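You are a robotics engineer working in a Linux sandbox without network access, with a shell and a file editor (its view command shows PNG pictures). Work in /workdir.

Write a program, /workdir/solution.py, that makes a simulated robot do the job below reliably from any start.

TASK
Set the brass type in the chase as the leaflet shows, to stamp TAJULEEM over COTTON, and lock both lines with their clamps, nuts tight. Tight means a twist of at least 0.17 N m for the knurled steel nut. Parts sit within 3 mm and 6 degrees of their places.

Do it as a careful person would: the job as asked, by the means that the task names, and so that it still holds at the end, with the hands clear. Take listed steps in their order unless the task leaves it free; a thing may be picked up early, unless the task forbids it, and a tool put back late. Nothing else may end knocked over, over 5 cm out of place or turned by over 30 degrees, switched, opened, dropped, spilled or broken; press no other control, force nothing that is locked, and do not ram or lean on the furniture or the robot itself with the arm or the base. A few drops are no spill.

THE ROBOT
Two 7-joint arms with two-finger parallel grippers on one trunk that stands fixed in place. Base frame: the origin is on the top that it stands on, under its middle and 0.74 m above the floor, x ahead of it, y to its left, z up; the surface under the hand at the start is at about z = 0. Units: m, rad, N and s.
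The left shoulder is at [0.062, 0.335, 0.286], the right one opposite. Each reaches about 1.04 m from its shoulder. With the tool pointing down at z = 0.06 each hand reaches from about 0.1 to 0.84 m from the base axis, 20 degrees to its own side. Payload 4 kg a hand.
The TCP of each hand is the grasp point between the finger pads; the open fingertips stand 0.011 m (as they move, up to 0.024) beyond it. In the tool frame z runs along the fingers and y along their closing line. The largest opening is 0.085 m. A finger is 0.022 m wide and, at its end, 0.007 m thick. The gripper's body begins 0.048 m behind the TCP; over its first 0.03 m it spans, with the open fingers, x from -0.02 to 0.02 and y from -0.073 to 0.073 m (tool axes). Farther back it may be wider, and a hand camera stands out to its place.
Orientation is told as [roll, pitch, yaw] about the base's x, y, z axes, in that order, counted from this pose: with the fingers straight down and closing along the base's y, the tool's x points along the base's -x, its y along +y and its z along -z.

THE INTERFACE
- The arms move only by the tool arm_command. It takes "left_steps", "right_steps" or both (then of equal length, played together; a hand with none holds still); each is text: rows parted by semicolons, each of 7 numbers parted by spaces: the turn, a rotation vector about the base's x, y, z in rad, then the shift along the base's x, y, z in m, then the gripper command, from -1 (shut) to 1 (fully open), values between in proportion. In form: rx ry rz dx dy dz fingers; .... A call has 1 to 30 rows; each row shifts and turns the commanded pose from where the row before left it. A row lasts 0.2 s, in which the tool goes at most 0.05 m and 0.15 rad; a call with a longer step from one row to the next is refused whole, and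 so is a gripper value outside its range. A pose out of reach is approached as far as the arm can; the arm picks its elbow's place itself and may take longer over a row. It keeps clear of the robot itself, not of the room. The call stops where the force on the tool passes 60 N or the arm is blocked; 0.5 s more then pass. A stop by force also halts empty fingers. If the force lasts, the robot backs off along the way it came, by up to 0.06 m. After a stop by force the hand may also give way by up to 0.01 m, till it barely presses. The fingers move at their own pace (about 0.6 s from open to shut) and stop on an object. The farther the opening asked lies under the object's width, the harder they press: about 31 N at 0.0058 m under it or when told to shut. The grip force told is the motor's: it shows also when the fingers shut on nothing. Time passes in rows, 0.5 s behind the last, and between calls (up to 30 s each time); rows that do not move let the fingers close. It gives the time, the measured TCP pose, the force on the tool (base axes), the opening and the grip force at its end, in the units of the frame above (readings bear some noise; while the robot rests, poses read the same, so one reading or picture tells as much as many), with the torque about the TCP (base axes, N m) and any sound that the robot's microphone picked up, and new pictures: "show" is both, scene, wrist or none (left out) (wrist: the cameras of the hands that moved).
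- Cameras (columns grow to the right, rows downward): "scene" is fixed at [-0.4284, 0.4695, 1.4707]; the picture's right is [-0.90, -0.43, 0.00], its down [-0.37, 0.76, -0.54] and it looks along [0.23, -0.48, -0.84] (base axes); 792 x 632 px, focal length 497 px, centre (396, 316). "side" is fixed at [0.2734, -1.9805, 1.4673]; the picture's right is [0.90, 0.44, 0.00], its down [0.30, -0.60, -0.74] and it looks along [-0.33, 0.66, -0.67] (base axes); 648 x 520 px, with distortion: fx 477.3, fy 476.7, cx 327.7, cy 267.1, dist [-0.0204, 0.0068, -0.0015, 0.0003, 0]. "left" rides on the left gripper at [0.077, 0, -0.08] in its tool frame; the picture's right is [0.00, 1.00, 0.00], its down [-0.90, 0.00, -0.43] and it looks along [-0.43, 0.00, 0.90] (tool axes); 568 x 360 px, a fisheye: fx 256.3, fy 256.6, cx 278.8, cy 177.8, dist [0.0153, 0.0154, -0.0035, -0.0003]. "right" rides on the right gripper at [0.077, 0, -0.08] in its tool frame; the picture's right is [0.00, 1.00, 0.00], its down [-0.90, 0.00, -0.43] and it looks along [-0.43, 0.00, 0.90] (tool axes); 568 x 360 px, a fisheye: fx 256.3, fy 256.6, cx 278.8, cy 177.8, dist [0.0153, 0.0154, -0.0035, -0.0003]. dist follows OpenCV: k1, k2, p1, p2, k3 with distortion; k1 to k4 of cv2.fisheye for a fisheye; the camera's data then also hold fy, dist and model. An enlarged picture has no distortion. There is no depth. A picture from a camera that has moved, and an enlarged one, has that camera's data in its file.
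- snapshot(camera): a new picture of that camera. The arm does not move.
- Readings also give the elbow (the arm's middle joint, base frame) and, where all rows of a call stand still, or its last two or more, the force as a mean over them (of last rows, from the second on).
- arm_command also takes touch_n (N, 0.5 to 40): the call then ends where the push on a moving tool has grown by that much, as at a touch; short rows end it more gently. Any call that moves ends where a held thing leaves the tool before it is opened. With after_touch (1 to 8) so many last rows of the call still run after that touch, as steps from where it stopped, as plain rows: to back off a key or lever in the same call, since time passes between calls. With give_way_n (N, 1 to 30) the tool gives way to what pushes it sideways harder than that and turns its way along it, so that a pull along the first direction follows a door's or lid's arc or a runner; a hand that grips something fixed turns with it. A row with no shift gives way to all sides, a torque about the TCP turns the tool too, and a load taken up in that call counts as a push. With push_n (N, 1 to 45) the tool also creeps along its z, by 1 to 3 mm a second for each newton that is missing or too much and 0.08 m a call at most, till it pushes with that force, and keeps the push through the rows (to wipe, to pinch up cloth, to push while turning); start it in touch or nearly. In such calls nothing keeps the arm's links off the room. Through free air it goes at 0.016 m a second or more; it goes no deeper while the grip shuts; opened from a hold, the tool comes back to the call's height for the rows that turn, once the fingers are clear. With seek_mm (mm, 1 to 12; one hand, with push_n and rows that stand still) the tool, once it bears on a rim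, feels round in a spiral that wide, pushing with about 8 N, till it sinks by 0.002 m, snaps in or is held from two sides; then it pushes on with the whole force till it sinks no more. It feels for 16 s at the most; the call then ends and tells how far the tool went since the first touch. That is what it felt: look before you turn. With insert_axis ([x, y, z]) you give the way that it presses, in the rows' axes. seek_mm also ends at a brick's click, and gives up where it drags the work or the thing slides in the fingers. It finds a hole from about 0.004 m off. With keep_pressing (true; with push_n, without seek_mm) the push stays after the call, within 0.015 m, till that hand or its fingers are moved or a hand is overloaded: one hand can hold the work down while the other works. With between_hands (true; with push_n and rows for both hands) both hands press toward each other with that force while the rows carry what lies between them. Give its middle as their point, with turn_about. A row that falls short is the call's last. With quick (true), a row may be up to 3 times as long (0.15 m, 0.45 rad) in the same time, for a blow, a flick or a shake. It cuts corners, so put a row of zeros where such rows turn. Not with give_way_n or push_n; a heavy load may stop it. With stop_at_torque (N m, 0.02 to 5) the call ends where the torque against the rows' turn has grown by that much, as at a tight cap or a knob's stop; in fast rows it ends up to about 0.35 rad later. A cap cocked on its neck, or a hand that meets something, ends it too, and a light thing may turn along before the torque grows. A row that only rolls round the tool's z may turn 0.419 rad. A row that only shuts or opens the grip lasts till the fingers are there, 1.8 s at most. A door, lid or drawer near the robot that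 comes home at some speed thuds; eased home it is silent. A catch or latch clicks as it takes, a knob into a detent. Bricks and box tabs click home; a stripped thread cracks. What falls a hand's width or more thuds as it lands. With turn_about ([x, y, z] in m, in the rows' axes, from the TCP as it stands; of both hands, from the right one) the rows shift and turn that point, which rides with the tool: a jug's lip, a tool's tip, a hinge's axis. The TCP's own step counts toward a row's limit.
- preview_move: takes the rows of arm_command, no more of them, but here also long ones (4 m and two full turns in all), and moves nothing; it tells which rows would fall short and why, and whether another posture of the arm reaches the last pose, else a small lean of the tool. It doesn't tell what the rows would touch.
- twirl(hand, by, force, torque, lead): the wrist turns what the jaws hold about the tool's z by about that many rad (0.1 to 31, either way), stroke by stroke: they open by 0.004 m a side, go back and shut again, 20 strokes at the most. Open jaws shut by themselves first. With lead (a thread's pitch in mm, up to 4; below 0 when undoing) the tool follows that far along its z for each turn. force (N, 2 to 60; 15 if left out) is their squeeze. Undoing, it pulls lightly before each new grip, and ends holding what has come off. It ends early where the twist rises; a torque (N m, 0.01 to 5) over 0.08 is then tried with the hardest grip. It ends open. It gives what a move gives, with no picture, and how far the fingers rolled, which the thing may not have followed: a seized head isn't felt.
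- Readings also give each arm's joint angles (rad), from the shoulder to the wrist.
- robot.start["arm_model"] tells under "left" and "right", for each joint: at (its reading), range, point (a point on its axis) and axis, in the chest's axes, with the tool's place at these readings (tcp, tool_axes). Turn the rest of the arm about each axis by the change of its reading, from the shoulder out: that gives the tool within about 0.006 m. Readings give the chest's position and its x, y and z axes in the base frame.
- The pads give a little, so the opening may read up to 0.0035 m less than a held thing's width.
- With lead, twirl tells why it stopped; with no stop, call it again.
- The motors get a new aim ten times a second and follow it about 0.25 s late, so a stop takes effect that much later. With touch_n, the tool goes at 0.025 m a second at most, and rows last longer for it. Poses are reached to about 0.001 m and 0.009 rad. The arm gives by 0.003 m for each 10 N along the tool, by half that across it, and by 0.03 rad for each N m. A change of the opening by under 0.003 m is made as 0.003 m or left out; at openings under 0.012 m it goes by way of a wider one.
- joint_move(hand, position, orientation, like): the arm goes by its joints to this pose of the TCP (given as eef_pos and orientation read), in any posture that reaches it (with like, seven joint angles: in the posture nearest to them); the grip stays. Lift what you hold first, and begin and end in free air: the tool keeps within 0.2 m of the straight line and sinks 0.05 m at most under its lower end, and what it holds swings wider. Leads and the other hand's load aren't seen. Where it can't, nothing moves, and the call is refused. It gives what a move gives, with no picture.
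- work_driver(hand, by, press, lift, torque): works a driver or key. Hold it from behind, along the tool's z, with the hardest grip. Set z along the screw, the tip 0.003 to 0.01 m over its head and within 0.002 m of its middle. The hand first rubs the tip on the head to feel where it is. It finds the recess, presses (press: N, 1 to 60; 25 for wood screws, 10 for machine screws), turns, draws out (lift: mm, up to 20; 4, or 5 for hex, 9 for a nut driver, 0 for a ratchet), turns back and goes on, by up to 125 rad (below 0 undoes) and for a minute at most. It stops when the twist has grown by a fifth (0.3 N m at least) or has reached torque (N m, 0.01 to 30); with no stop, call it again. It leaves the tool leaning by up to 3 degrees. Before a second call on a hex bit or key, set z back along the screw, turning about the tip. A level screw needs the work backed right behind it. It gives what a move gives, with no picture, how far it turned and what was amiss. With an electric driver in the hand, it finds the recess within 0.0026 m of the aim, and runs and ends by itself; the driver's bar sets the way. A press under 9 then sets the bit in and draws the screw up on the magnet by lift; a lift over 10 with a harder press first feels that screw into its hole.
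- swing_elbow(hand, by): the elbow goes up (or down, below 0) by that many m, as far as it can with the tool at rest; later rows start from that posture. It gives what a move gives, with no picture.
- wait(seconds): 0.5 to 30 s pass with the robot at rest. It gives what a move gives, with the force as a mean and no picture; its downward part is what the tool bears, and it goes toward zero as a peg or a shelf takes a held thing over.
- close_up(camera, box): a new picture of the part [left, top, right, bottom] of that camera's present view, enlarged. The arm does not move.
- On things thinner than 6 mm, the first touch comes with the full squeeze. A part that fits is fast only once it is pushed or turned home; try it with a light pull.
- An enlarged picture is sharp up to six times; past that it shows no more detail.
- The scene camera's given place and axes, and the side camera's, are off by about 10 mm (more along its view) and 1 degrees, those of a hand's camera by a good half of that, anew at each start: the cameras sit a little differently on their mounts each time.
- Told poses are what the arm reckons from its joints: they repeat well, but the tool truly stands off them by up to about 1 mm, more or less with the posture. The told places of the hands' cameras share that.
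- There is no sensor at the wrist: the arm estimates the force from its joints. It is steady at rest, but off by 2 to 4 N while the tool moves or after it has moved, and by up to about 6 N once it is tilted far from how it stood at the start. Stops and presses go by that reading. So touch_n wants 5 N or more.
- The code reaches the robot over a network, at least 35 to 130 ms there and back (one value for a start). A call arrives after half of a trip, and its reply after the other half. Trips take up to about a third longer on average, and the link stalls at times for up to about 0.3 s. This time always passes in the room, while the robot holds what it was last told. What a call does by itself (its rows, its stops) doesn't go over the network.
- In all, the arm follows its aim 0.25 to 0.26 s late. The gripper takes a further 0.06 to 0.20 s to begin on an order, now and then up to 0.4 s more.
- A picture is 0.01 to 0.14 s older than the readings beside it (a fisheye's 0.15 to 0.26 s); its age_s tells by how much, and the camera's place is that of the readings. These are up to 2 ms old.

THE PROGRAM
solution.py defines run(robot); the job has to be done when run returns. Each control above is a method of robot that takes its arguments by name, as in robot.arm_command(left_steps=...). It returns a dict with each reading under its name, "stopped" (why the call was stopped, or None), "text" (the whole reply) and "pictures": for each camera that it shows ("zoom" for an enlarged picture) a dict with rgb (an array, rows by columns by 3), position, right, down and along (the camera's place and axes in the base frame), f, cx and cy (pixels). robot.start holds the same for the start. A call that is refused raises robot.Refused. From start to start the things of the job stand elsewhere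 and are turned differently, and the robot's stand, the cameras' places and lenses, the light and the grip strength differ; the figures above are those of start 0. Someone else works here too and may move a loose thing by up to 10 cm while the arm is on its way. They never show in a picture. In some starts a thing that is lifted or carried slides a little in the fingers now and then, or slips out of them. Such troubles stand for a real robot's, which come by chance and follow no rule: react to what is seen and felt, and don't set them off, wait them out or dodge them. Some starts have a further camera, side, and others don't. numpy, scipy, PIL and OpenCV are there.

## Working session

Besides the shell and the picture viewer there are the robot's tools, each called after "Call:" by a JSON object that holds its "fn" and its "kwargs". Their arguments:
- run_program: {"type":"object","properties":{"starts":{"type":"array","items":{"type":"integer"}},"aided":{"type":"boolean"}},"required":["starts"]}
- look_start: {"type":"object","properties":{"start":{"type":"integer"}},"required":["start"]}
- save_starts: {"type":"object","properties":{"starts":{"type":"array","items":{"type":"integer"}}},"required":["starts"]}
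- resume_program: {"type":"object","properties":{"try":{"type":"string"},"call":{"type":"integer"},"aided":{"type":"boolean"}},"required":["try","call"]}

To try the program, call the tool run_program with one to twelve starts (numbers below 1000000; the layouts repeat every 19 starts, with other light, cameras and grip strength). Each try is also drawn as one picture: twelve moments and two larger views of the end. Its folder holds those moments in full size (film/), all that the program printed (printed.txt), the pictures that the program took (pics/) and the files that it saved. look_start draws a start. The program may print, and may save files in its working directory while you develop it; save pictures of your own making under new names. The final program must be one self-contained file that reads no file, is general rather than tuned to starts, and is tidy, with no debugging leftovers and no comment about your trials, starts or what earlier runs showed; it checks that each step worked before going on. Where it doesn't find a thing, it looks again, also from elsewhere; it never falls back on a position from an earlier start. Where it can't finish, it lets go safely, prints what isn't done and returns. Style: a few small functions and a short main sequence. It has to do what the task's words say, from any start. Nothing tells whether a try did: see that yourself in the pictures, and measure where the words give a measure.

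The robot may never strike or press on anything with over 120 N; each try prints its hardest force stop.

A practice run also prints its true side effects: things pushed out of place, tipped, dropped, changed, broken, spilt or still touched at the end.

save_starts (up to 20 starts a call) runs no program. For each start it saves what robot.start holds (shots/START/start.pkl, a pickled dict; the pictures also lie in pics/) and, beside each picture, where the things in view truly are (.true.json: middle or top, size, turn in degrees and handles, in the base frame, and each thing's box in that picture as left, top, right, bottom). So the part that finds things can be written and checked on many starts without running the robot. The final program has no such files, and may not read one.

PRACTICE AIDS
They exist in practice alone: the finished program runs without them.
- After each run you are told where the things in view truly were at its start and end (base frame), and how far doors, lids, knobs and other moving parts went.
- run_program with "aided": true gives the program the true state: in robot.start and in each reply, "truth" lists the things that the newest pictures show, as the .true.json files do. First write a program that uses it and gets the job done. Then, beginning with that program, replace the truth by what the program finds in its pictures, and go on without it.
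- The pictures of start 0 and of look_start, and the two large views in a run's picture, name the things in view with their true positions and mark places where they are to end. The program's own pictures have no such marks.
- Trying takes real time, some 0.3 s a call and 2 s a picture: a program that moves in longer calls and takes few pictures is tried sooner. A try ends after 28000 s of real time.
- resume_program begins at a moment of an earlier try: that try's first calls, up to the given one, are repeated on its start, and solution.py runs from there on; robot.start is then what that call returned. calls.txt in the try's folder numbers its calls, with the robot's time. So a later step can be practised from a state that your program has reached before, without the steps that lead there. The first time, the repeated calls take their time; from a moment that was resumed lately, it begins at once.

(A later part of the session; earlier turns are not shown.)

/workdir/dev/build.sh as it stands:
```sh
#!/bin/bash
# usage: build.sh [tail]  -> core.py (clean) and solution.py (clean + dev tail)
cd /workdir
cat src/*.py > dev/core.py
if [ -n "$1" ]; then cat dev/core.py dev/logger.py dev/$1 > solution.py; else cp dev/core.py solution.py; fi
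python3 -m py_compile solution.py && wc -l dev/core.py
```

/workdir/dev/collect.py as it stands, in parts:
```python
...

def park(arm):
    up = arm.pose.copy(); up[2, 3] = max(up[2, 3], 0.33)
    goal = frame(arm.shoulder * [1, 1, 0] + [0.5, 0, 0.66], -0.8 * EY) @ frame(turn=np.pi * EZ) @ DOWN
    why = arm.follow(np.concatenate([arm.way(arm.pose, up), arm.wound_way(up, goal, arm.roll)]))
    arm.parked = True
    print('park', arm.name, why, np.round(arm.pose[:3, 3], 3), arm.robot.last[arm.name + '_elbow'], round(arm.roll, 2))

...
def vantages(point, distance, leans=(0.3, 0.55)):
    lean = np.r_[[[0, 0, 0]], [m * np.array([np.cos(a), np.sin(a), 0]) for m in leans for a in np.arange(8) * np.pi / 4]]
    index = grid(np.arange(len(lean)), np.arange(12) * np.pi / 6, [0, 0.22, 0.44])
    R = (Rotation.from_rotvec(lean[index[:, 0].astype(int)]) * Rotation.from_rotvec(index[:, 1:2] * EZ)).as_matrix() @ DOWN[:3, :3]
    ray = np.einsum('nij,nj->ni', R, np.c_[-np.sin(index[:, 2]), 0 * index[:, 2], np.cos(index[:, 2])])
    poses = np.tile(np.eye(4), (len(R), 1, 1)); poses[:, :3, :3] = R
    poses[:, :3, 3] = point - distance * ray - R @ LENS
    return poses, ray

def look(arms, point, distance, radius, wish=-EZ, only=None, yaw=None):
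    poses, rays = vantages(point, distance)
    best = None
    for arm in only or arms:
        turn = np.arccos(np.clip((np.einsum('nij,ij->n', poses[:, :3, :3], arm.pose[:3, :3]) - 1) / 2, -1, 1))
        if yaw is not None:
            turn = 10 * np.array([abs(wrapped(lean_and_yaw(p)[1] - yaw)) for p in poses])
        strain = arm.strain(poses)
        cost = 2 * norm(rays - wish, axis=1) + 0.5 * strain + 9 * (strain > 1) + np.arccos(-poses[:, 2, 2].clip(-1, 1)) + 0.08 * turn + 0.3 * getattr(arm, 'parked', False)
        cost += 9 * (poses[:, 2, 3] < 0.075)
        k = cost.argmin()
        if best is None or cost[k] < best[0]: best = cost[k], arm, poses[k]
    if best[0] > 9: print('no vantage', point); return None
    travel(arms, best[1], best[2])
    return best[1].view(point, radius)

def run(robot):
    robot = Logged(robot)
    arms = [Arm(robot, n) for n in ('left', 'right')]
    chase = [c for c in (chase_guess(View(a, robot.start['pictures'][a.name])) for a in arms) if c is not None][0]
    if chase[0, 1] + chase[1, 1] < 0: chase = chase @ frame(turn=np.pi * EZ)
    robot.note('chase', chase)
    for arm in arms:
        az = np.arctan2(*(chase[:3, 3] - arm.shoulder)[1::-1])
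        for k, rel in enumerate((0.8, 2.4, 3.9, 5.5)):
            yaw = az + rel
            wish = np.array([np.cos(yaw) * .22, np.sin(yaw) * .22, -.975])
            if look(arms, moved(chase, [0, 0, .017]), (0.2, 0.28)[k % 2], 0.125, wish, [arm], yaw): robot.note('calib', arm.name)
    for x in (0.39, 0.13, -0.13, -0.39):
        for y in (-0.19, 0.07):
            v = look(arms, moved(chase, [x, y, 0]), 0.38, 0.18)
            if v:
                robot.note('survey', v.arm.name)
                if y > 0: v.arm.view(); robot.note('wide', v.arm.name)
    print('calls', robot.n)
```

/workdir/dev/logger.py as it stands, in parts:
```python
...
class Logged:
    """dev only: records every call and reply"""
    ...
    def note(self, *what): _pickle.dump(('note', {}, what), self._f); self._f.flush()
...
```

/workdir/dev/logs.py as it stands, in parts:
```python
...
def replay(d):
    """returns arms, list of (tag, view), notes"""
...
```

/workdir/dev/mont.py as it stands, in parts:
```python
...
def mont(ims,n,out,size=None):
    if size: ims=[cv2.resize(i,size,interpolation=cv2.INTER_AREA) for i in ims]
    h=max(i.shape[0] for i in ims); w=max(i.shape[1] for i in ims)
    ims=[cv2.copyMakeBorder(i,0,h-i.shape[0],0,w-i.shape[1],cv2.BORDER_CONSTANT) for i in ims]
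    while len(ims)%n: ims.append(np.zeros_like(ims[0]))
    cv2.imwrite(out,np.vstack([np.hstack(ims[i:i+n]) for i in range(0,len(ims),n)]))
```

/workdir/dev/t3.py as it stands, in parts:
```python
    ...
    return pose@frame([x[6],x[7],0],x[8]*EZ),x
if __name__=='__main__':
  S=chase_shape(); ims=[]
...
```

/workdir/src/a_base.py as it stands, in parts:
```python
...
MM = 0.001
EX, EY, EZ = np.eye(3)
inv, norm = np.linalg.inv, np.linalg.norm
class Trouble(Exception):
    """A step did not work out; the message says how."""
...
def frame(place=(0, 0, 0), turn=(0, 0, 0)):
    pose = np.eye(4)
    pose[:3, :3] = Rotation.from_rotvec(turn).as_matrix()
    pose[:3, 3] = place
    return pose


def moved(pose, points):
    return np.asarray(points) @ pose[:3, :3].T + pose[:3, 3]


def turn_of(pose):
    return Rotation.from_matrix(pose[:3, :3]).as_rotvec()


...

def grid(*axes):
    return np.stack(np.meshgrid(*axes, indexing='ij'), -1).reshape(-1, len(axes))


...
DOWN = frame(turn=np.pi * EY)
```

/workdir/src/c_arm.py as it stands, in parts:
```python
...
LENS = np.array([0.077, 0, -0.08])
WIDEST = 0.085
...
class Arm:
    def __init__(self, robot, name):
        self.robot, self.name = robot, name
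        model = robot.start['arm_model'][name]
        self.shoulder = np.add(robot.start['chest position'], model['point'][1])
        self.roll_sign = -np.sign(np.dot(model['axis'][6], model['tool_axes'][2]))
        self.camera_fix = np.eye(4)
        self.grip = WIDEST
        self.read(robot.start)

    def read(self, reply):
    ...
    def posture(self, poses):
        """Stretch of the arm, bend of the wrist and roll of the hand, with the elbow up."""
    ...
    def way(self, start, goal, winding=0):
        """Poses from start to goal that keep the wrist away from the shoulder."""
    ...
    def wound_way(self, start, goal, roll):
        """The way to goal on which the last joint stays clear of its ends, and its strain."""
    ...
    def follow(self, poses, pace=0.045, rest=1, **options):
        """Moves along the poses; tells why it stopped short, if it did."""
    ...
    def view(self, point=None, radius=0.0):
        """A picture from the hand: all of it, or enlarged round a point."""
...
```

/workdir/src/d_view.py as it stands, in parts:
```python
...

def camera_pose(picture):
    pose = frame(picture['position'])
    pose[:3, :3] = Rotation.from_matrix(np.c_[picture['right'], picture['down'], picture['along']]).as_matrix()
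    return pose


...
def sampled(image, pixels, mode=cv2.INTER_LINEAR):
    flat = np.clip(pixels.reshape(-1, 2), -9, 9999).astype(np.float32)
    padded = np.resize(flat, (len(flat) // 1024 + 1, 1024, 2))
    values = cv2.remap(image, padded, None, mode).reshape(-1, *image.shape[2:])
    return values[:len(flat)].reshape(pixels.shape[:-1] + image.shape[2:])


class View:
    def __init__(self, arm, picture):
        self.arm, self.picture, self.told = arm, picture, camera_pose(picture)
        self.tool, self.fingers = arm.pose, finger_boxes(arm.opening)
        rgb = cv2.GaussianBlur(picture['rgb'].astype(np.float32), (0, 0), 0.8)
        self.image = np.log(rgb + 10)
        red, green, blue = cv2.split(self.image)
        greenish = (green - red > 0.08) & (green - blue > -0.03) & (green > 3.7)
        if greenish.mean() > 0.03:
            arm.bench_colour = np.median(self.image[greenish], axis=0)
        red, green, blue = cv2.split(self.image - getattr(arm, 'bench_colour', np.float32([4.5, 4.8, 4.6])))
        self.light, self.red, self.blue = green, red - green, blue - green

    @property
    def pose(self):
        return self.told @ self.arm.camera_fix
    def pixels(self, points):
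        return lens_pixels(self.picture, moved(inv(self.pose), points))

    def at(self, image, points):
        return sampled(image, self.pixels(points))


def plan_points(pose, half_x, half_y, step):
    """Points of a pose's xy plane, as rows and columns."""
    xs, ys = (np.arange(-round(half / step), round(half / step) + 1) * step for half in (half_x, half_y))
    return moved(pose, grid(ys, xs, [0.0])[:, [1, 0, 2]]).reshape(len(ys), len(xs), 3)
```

View /workdir/m1.png

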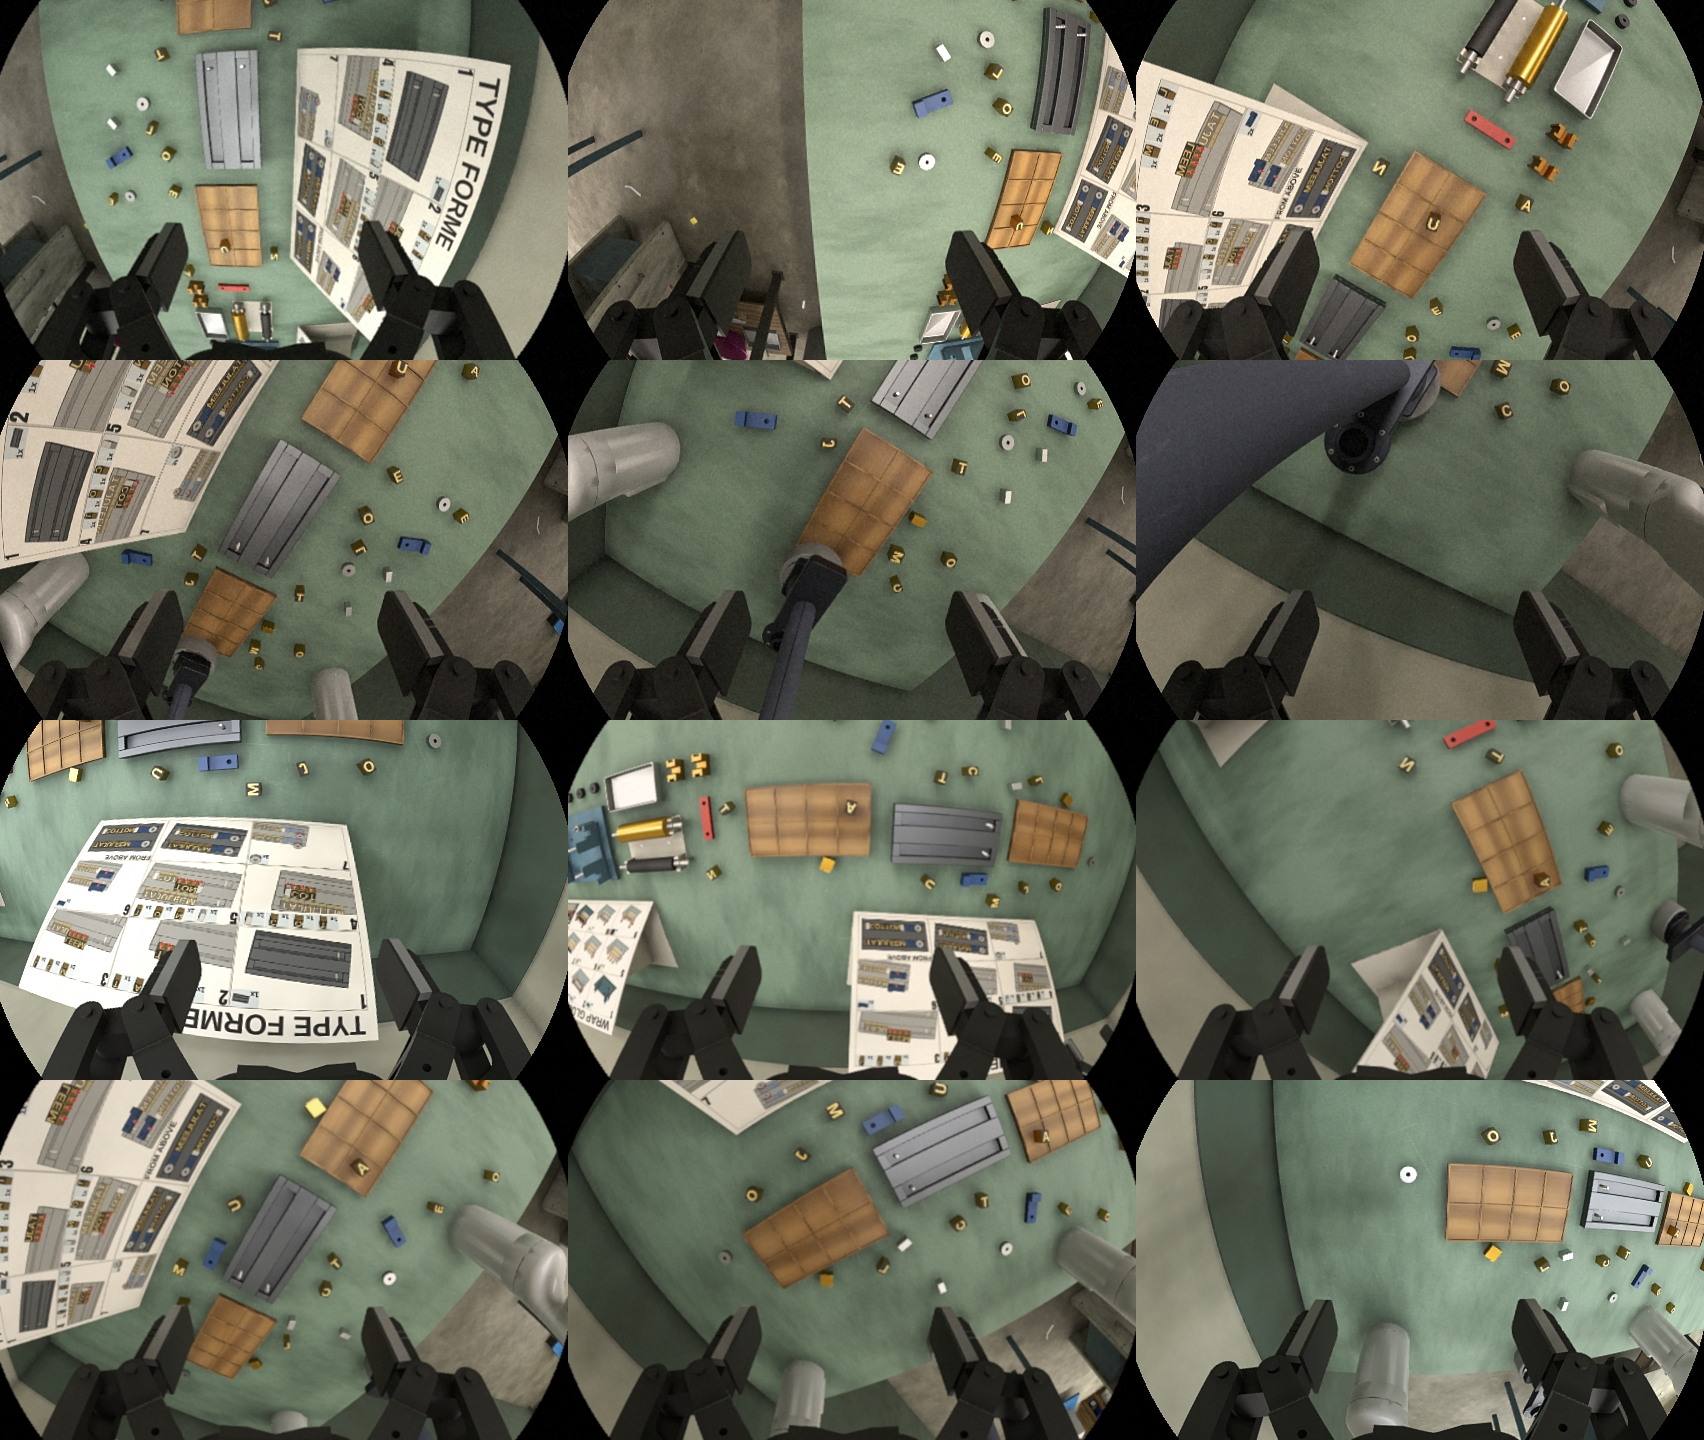

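```bash
cd /workdir; python3 - <<'E'
import re
s=open('src/d_view.py').read()
s=s.replace("""        self.light, self.red, self.blue = green, red - green, blue - green
""","""        self.light, self.red, self.blue = green, red - green, blue - green
        nearest = np.argmin([(self.red - r) ** 2 + (self.blue - b) ** 2 for _, r, b in TINTS], axis=0)
        self.material = np.uint8([material for material, _, _ in TINTS])[nearest]
""").replace("""    def at(self, image, points):
        return sampled(image, self.pixels(points))
""","""    def at(self, image, points):
        return sampled(image, self.pixels(points))

    def material_at(self, points):
        return sampled(self.material, self.pixels(points), cv2.INTER_NEAREST)
""").replace("""def camera_pose(""","""UNSEEN, BENCH, WOOD, STEEL, BLUE, BRASS, OTHER = range(7)
# Log ratios of red and of blue to green, counted from those of the bench.
TINTS = [(BENCH, 0, 0), (STEEL, 0.14, 0.12), (STEEL, 0.13, 0.22), (BLUE, -0.08, 0.43),
         (WOOD, 0.32, -0.08), (WOOD, 0.37, -0.19), (WOOD, 0.43, -0.33),
         (BRASS, 0.23, -0.24), (BRASS, 0.2, -0.5), (BRASS, 0.3, -0.55), (BRASS, 0.3, -0.85), (BRASS, 0.6, -1.1),
         (OTHER, 0.8, 0.05), (OTHER, 0.47, -0.56), (OTHER, 0.21, 0.02)]


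def camera_pose(""")
open('src/d_view.py','w').write(s)
E
cat > src/f_room.py <<'E'


# ---------------------------------------------------------------- getting about

SWEEP = 0.062    # fingertips clear all that lies on the bench at this height of the TCP
LOOK = 0.17      # distance of a close look
HAND_POINTS = np.r_[
    grid([-0.011, 0.011], [-0.025, 0.025], [0.02]), grid([-0.02, 0.02], [-0.07, 0, 0.07], [-0.02, -0.07]),
    grid([0.06, 0.1], [-0.025, 0.025], [-0.06, -0.1]), grid([0.09], [-0.05, 0.05], [-0.15, -0.19]),
    [(0.045 * np.cos(a), 0.045 * np.sin(a), z) for a in np.arange(6) * np.pi / 3 for z in (-0.1, -0.2, -0.33)]]


class Room:
    """The two arms and the tall things that they have to keep away from."""
    STEP, HALF_X, HALF_Y = 0.005, 0.8, 0.6

    def __init__(self, robot):
        self.robot = robot
        self.arms = [Arm(robot, name) for name in ('left', 'right')]
        self.middle, self.heights, self.wide_views = None, None, []

    def map_heights(self):
        """Takes each large hidden patch behind the chase for a leaflet on its sloping stand."""
        points = plan_points(self.middle, self.HALF_X, self.HALF_Y, self.STEP)
        open_ = np.any([np.isin(view.material_at(points), (BENCH, WOOD)) for view in self.wide_views], axis=0)
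        hidden = np.uint8(~open_ & (moved(inv(self.middle), points)[..., 1] > 0.06))
        hidden = cv2.morphologyEx(hidden, cv2.MORPH_OPEN, np.ones((11, 11)))
        run = np.zeros(hidden.shape, np.float32)
        for row in range(1, len(run)):
            run[row] = np.maximum(run[row - 1] + self.STEP * hidden[row], 0)
        self.heights = cv2.dilate(np.minimum(1.75 * run, 0.3), np.ones((3, 9)))

    def clearance(self, poses):
        """How far the hand is, in each pose, from the leaflets, the robot's columns and the bench's ends."""
        points = np.einsum('nij,kj->nki', poses[:, :3, :3], HAND_POINTS) + poses[:, None, :3, 3]
        local = moved(inv(self.middle), points)
        tall = sampled(self.heights, (local[..., :2] + [self.HALF_X, self.HALF_Y]) / self.STEP)
        gaps = [np.where(tall > 0, (points[..., 2] - tall) / 2, 1), local[..., 0] + 0.6, 0.38 - local[..., 1],
                points[..., 0] + 0.1, norm(points[..., :2], axis=-1) - np.where(points[..., 2] < 0.15, 0.065, 0.045)]
        gaps += [norm(points[..., :2] - arm.shoulder[:2], axis=-1) - 0.055 for arm in self.arms]
        return np.min(gaps, axis=(0, 2))

    def effort(self, arm, poses):
        """What it costs to bring the hand to each pose; 9 and more where it can't be done."""
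        strain, gap = arm.strain(poses), self.clearance(poses)
        turn = np.arccos(np.clip((np.einsum('nij,ij->n', poses[:, :3, :3], arm.pose[:3, :3]) - 1) / 2, -1, 1))
        return (0.5 * np.minimum(strain, 1) + 9 * (strain > 1) + 9 * (gap < 0.004) + 15 * np.maximum(0.03 - gap, 0)
                + np.arccos(np.clip(-poses[:, 2, 2], -1, 1)) + (0.4 if arm.parked else 0.07 * turn))

    def route(self, arm, goal):
        """The lowest path to the goal that is clear and in reach, or None."""
        for height, inward in itertools.product((SWEEP + 0.02, 0.15, 0.23, 0.33), (0, 0.1)):
            above = [pose.copy() for pose in (arm.pose, goal)]
            for pose in above:
                if pose[2, 3] < height:
                    toward = (arm.shoulder - pose[:3, 3]) * [1, 1, 0]
                    pose[:3, 3] += inward * toward / norm(toward) + (height - pose[2, 3]) * EZ
            path = np.concatenate([arm.way(arm.pose, above[0]), arm.wound_way(*above, arm.roll), arm.way(above[1], goal)])
            gap, stretch = self.clearance(path), arm.posture(path)[0]
            if gap.min() > min(0.015, gap[0] - 0.002, gap[-1] - 0.002) and stretch.max() < 0.722:
                return path
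        return None

    def park(self, arm):
        goal = frame(arm.shoulder * [1, 1, 0] + [0.5, 0, 0.66], -0.8 * EY) @ frame(turn=np.pi * EZ) @ DOWN
        path = self.route(arm, goal)
        if path is None or arm.follow(path, rest=0):
            raise Trouble(f'the {arm.name} arm could not get out of the way')
        arm.parked = True

    def travel(self, arm, goal):
        """Brings one hand to a pose in free air, after parking the other; tells whether it got there."""
        path = self.route(arm, goal)
        if path is None:
            return False
        for other in self.arms:
            if other is not arm and not other.parked:
                self.park(other)
        arm.parked = False
        if arm.follow(path, rest=2):
            return False
        if not near(arm.pose, goal, 1.2 * MM, 0.012) and near(arm.pose, goal, 0.02, 0.2):
            arm.follow([goal], rest=2)
        return near(arm.pose, goal, 2.5 * MM, 0.025)

    def look(self, point, distance, radius, cost, arms=None):
        """An enlarged picture of a point; cost(rays, poses) rates the lines of sight."""
        poses = LOOKING.copy()
        rays = np.einsum('nij,nj->ni', poses[:, :3, :3], SIGHTS)
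        poses[:, :3, 3] = point - distance * rays - poses[:, :3, :3] @ LENS
        lowest = (poses[:, 2, :3] @ HAND_POINTS.T).min(1) + poses[:, 2, 3]
        arms = arms or self.arms
        costs = np.array([self.effort(arm, poses) + cost(rays, poses) + 9 * (lowest < 0.05) for arm in arms])
        for _ in range(6):
            which, best = np.unravel_index(costs.argmin(), costs.shape)
            if costs[which, best] < 9 and self.travel(arms[which], poses[best]):
                return arms[which].view(point, radius)
            costs[which, norm(poses[:, :3, 3] - poses[best, :3, 3], axis=1) < 0.05] = 99
        return None


def looking_poses():
    """Turns of the tool, each with a line of sight in the tool's frame that passes above the fingers."""
    leans = [(0, 0, 0)] + [(size * np.cos(a), size * np.sin(a), 0) for size in (0.3, 0.6) for a in np.arange(8) * np.pi / 4]
    turns = [frame(turn=lean) @ frame(turn=yaw * EZ) @ DOWN for lean in leans for yaw in np.arange(12) * np.pi / 6]
    sights = np.array([(0, 0, 1), (-0.22, 0, 1), (-0.47, 0, 1), (-0.2, 0.45, 1), (-0.2, -0.45, 1)])
    sights /= norm(sights, axis=1, keepdims=True)
    return np.repeat(turns, len(sights), axis=0), np.tile(sights, (len(turns), 1))


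LOOKING, SIGHTS = looking_poses()


def along(direction, weight=2.0):
    return lambda rays, poses: weight * norm(rays - np.divide(direction, norm(direction)), axis=1)
E
python3 - <<'E'
s=open('/workdir/src/a_base.py').read()
s=s.replace('''def grid(''','''def near(pose, other, distance, angle):
    between = inv(pose) @ other
    return norm(between[:3, 3]) < distance and norm(turn_of(between)) < angle


def grid(''')
open('/workdir/src/a_base.py','w').write(s)
s=open('/workdir/src/c_arm.py').read()
s=s.replace("        self.grip = WIDEST\n        self.read","        self.grip, self.parked = WIDEST, False\n        self.read")
open('/workdir/src/c_arm.py','w').write(s)
s=open('/workdir/dev/collect.py').read()
s=s[:s.index('def park')]+'''
def run(robot):
    robot = Logged(robot)
    room = Room(robot)
    room.wide_views = [View(a, robot.start['pictures'][a.name]) for a in room.arms]
    chase = [c for c in map(chase_guess, room.wide_views) if c is not None][0]
    if chase[0, 1] + chase[1, 1] < 0: chase = chase @ frame(turn=np.pi * EZ)
    robot.note('chase', chase); room.middle = chase; room.map_heights()
    truth = {tuple(t['centre']): t for t in robot.start['truth']}
    for arm in room.arms:
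        az = np.arctan2(*(chase[:3, 3] - arm.shoulder)[1::-1])
        for rel, side, lean, dist in ((0.9, 0, 0, .19), (2.0, 1, 0, .27), (3.1, 0, .6, .24), (4.2, -1, 0, .22), (5.3, 0, .3, .2)):
            yaw = az + rel
            want = frame(turn=yaw * EZ) @ frame(turn=-lean * EY) @ DOWN
            ray = want[:3, :3] @ [-0.22, 0.45 * side, 1]
            cost = lambda rays, poses: along(ray)(rays, poses) + 2 * norm(poses[:, :3, :3] - want[:3, :3], axis=(1, 2))
            if room.look(moved(chase, [0, 0, .017]), dist, 0.125, cost, [arm]): robot.note('calib', arm.name)
    survey = []
    for k, x in enumerate((0.39, 0.13, -0.13, -0.39)):
        for y in (-0.19, 0.07)[::(-1) ** k]:
            p = moved(chase, [x, y, 0]); p[0] = max(p[0], 0.14)
            v = room.look(p, 0.38, 0.18, along(-EZ))
            if v:
                robot.note('survey', v.arm.name); survey.append(v)
                truth.update({tuple(t['centre']): t for t in robot.truth})
                if y > 0: room.wide_views.append(v.arm.view()); robot.note('wide', v.arm.name); room.map_heights()
    robot.note('truth', list(truth.values()))
    targets = [(t['name'], np.array(t['centre']), t) for t in truth.values()]
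    for v in survey:
        for mat, lo, hi in ((STEEL, 120, 700), (BLUE, 800, 1800)):
            P = plan_points(frame(moved(v.pose, [0, 0, 0]) * [1, 1, 0] + [0, 0, .012]), .3, .3, MM)
            m = v.material_at(P)
            n, lab, st, cen = cv2.connectedComponentsWithStats(cv2.morphologyEx(np.uint8(m == mat), cv2.MORPH_OPEN, np.ones((5, 5))))
            for i in range(1, n):
                if lo < st[i, 4] < hi:
                    ring = cv2.dilate(np.uint8(lab == i), np.ones((21, 21))) > cv2.dilate(np.uint8(lab == i), np.ones((9, 9)))
                    p = P[int(cen[i, 1]), int(cen[i, 0])]
                    if np.isin(m[ring], (BENCH, WOOD)).mean() > .7 and min(norm(p - t[1]) for t in targets) > .025 and abs(moved(inv(chase), p)[0]) < .47:
                        targets.append(('steel' if mat == STEEL else 'blue', p, None))
    targets.sort(key=lambda t: t[1][1])
    for name, p, t in targets:
        v = room.look(p, LOOK, 0.04, along(-EZ))
        if not v: print('no look', name, p); continue
        robot.note('close', name, p, t)
        first = (p - v.pose[:3, 3]) / LOOK
        v = room.look(p, LOOK, 0.04, lambda rays, poses: 4 * np.abs(norm(rays - first, axis=1) - 0.46) + (1 + rays[:, 2]), [v.arm])
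        if v: robot.note('close', name, p, t)
        if t and t['tilt'] > 45:
            for a in np.arange(4) * np.pi / 2:
                if room.look(p, LOOK, 0.04, along([np.cos(a), np.sin(a), -1.1], 4)): robot.note('side', name, p, t)
    print('calls', robot.n, len(targets))
'''
open('/workdir/dev/collect.py','w').write(s)
E
dev/build.sh collect.py; cat > dev/t6.py <<'E'
import sys; sys.path.insert(0,'dev')
from logs import *
PAL=np.uint8([(0,0,0),(60,110,60),(60,100,150),(200,200,200),(255,80,0),(0,230,255),(200,0,200)])
if __name__=='__main__':
  ims=[]
  for d in sys.argv[1:]:
    arms,V,n=replay(d)
    room=Room(arms['left'].robot); room.middle=n[0][1]
    for k in (2,99):
        room.wide_views=[v for t,v in V if t in('start','wide')][:k]; room.map_heights()
        P=plan_points(room.middle,.8,.6,.005); im=np.zeros(P.shape,'u1')
        for v in room.wide_views:
            m=v.material_at(P); w=(m>0)&((im.sum(-1)==0)|np.isin(m,(1,2))); im[w]=PAL[m][w]
        ims.append(np.hstack([im,cv2.applyColorMap(np.uint8(room.heights*800),2)])[::-1])
  mont(ims,2,'m1.png')
E
python3 dev/t6.py runs/005_start{1,3,7}
```

```text
462 dev/core.py
```

View /workdir/m1.png

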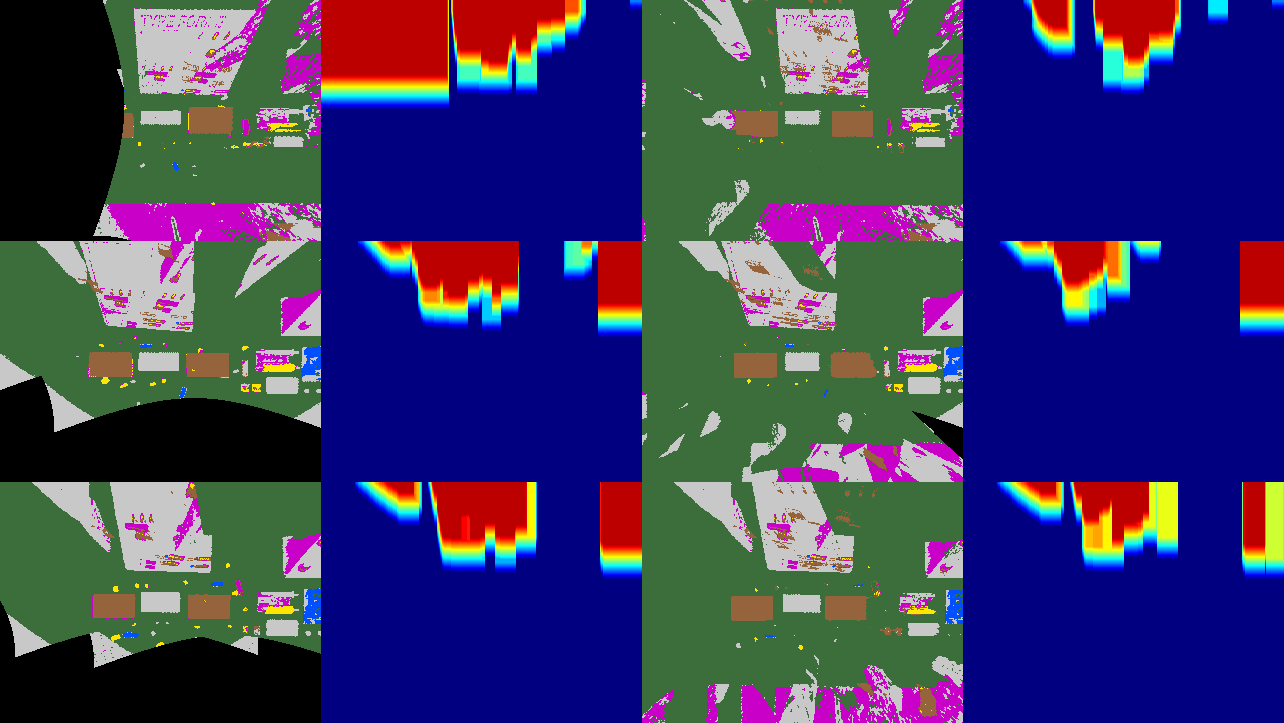

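```bash
cd /workdir && ls -la . src dev runs shots | head -120 && wc -l src/*.py dev/*.py
```

```text
.:
total 1096
drwxr-xr-x  9 agent agent   4096 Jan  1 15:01 .
drwxr-xr-x 22 root  root    4096 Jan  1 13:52 ..
drwxr-xr-x  2 agent agent   4096 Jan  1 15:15 __pycache__
drwxr-xr-x  2 agent agent   4096 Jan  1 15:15 dev
-rw-r--r--  1 agent agent 106575 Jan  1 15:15 m1.png
-rw-r--r--  1 agent agent 942240 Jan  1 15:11 m2.png
drwxr-xr-x  2 agent agent   4096 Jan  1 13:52 pics
drwxr-xr-x  8 agent agent   4096 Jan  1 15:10 runs
drwxr-xr-x 12 agent agent   4096 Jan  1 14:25 shots
-rw-r--r--  1 agent agent  27123 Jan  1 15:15 solution.py
drwxr-xr-x  2 agent agent   4096 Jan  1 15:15 src
drwxr-xr-x  3 agent agent   4096 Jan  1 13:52 start0

dev:
total 84
drwxr-xr-x 2 agent agent  4096 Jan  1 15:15 .
drwxr-xr-x 9 agent agent  4096 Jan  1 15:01 ..
-rwxr-xr-x 1 agent agent   295 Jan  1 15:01 build.sh
-rw-r--r-- 1 agent agent  4088 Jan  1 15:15 collect.py
-rw-r--r-- 1 agent agent 21906 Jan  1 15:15 core.py
-rw-r--r-- 1 agent agent  1129 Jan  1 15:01 logger.py
-rw-r--r-- 1 agent agent  1302 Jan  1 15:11 logs.py
-rw-r--r-- 1 agent agent   394 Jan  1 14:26 lt.py
-rw-r--r-- 1 agent agent  2618 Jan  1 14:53 meas.py
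-rw-r--r-- 1 agent agent   446 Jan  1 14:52 mont.py
-rw-r--r-- 1 agent agent   748 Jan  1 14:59 t1.py
-rw-r--r-- 1 agent agent  1085 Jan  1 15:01 t2.py
-rw-r--r-- 1 agent agent  2015 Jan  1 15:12 t3.py
-rw-r--r-- 1 agent agent   780 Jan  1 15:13 t4.py
-rw-r--r-- 1 agent agent  1724 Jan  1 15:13 t5.py
-rw-r--r-- 1 agent agent   713 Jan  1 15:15 t6.py

runs:
total 32
drwxr-xr-x 8 agent agent 4096 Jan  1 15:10 .
drwxr-xr-x 9 agent agent 4096 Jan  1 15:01 ..
drwxr-xr-x 4 agent agent 4096 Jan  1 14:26 002_start2
drwxr-xr-x 4 agent agent 4096 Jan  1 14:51 003_start2
drwxr-xr-x 4 agent agent 4096 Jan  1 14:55 004_start2
drwxr-xr-x 4 agent agent 4096 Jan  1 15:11 005_start1
drwxr-xr-x 4 agent agent 4096 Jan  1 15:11 005_start3
drwxr-xr-x 4 agent agent 4096 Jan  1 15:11 005_start7

shots:
total 48
drwxr-xr-x 12 agent agent 4096 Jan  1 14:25 .
drwxr-xr-x  9 agent agent 4096 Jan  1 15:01 ..
drwxr-xr-x  3 agent agent 4096 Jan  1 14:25 0
drwxr-xr-x  3 agent agent 4096 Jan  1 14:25 1
drwxr-xr-x  3 agent agent 4096 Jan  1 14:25 2
drwxr-xr-x  3 agent agent 4096 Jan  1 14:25 3
drwxr-xr-x  3 agent agent 4096 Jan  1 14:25 4
drwxr-xr-x  3 agent agent 4096 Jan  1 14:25 5
drwxr-xr-x  3 agent agent 4096 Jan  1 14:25 6
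drwxr-xr-x  3 agent agent 4096 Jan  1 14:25 7
drwxr-xr-x  3 agent agent 4096 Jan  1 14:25 8
drwxr-xr-x  3 agent agent 4096 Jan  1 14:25 9

src:
total 40
drwxr-xr-x 2 agent agent 4096 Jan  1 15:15 .
drwxr-xr-x 9 agent agent 4096 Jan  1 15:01 ..
-rw-r--r-- 1 agent agent 1542 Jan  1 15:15 a_base.py
-rw-r--r-- 1 agent agent 1296 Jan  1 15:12 b_shapes.py
-rw-r--r-- 1 agent agent 6655 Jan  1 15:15 c_arm.py
-rw-r--r-- 1 agent agent 3249 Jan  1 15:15 d_view.py
-rw-r--r-- 1 agent agent 2835 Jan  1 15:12 e_fit.py
-rw-r--r-- 1 agent agent 6329 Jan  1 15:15 f_room.py
   59 src/a_base.py
   30 src/b_shapes.py
  132 src/c_arm.py
   69 src/d_view.py
   57 src/e_fit.py
  115 src/f_room.py
   66 dev/collect.py
  462 dev/core.py
   25 dev/logger.py
   29 dev/logs.py
    9 dev/lt.py
   44 dev/meas.py
    7 dev/mont.py
   17 dev/t1.py
   21 dev/t2.py
   34 dev/t3.py
   15 dev/t4.py
   27 dev/t5.py
   15 dev/t6.py
 1233 total
```

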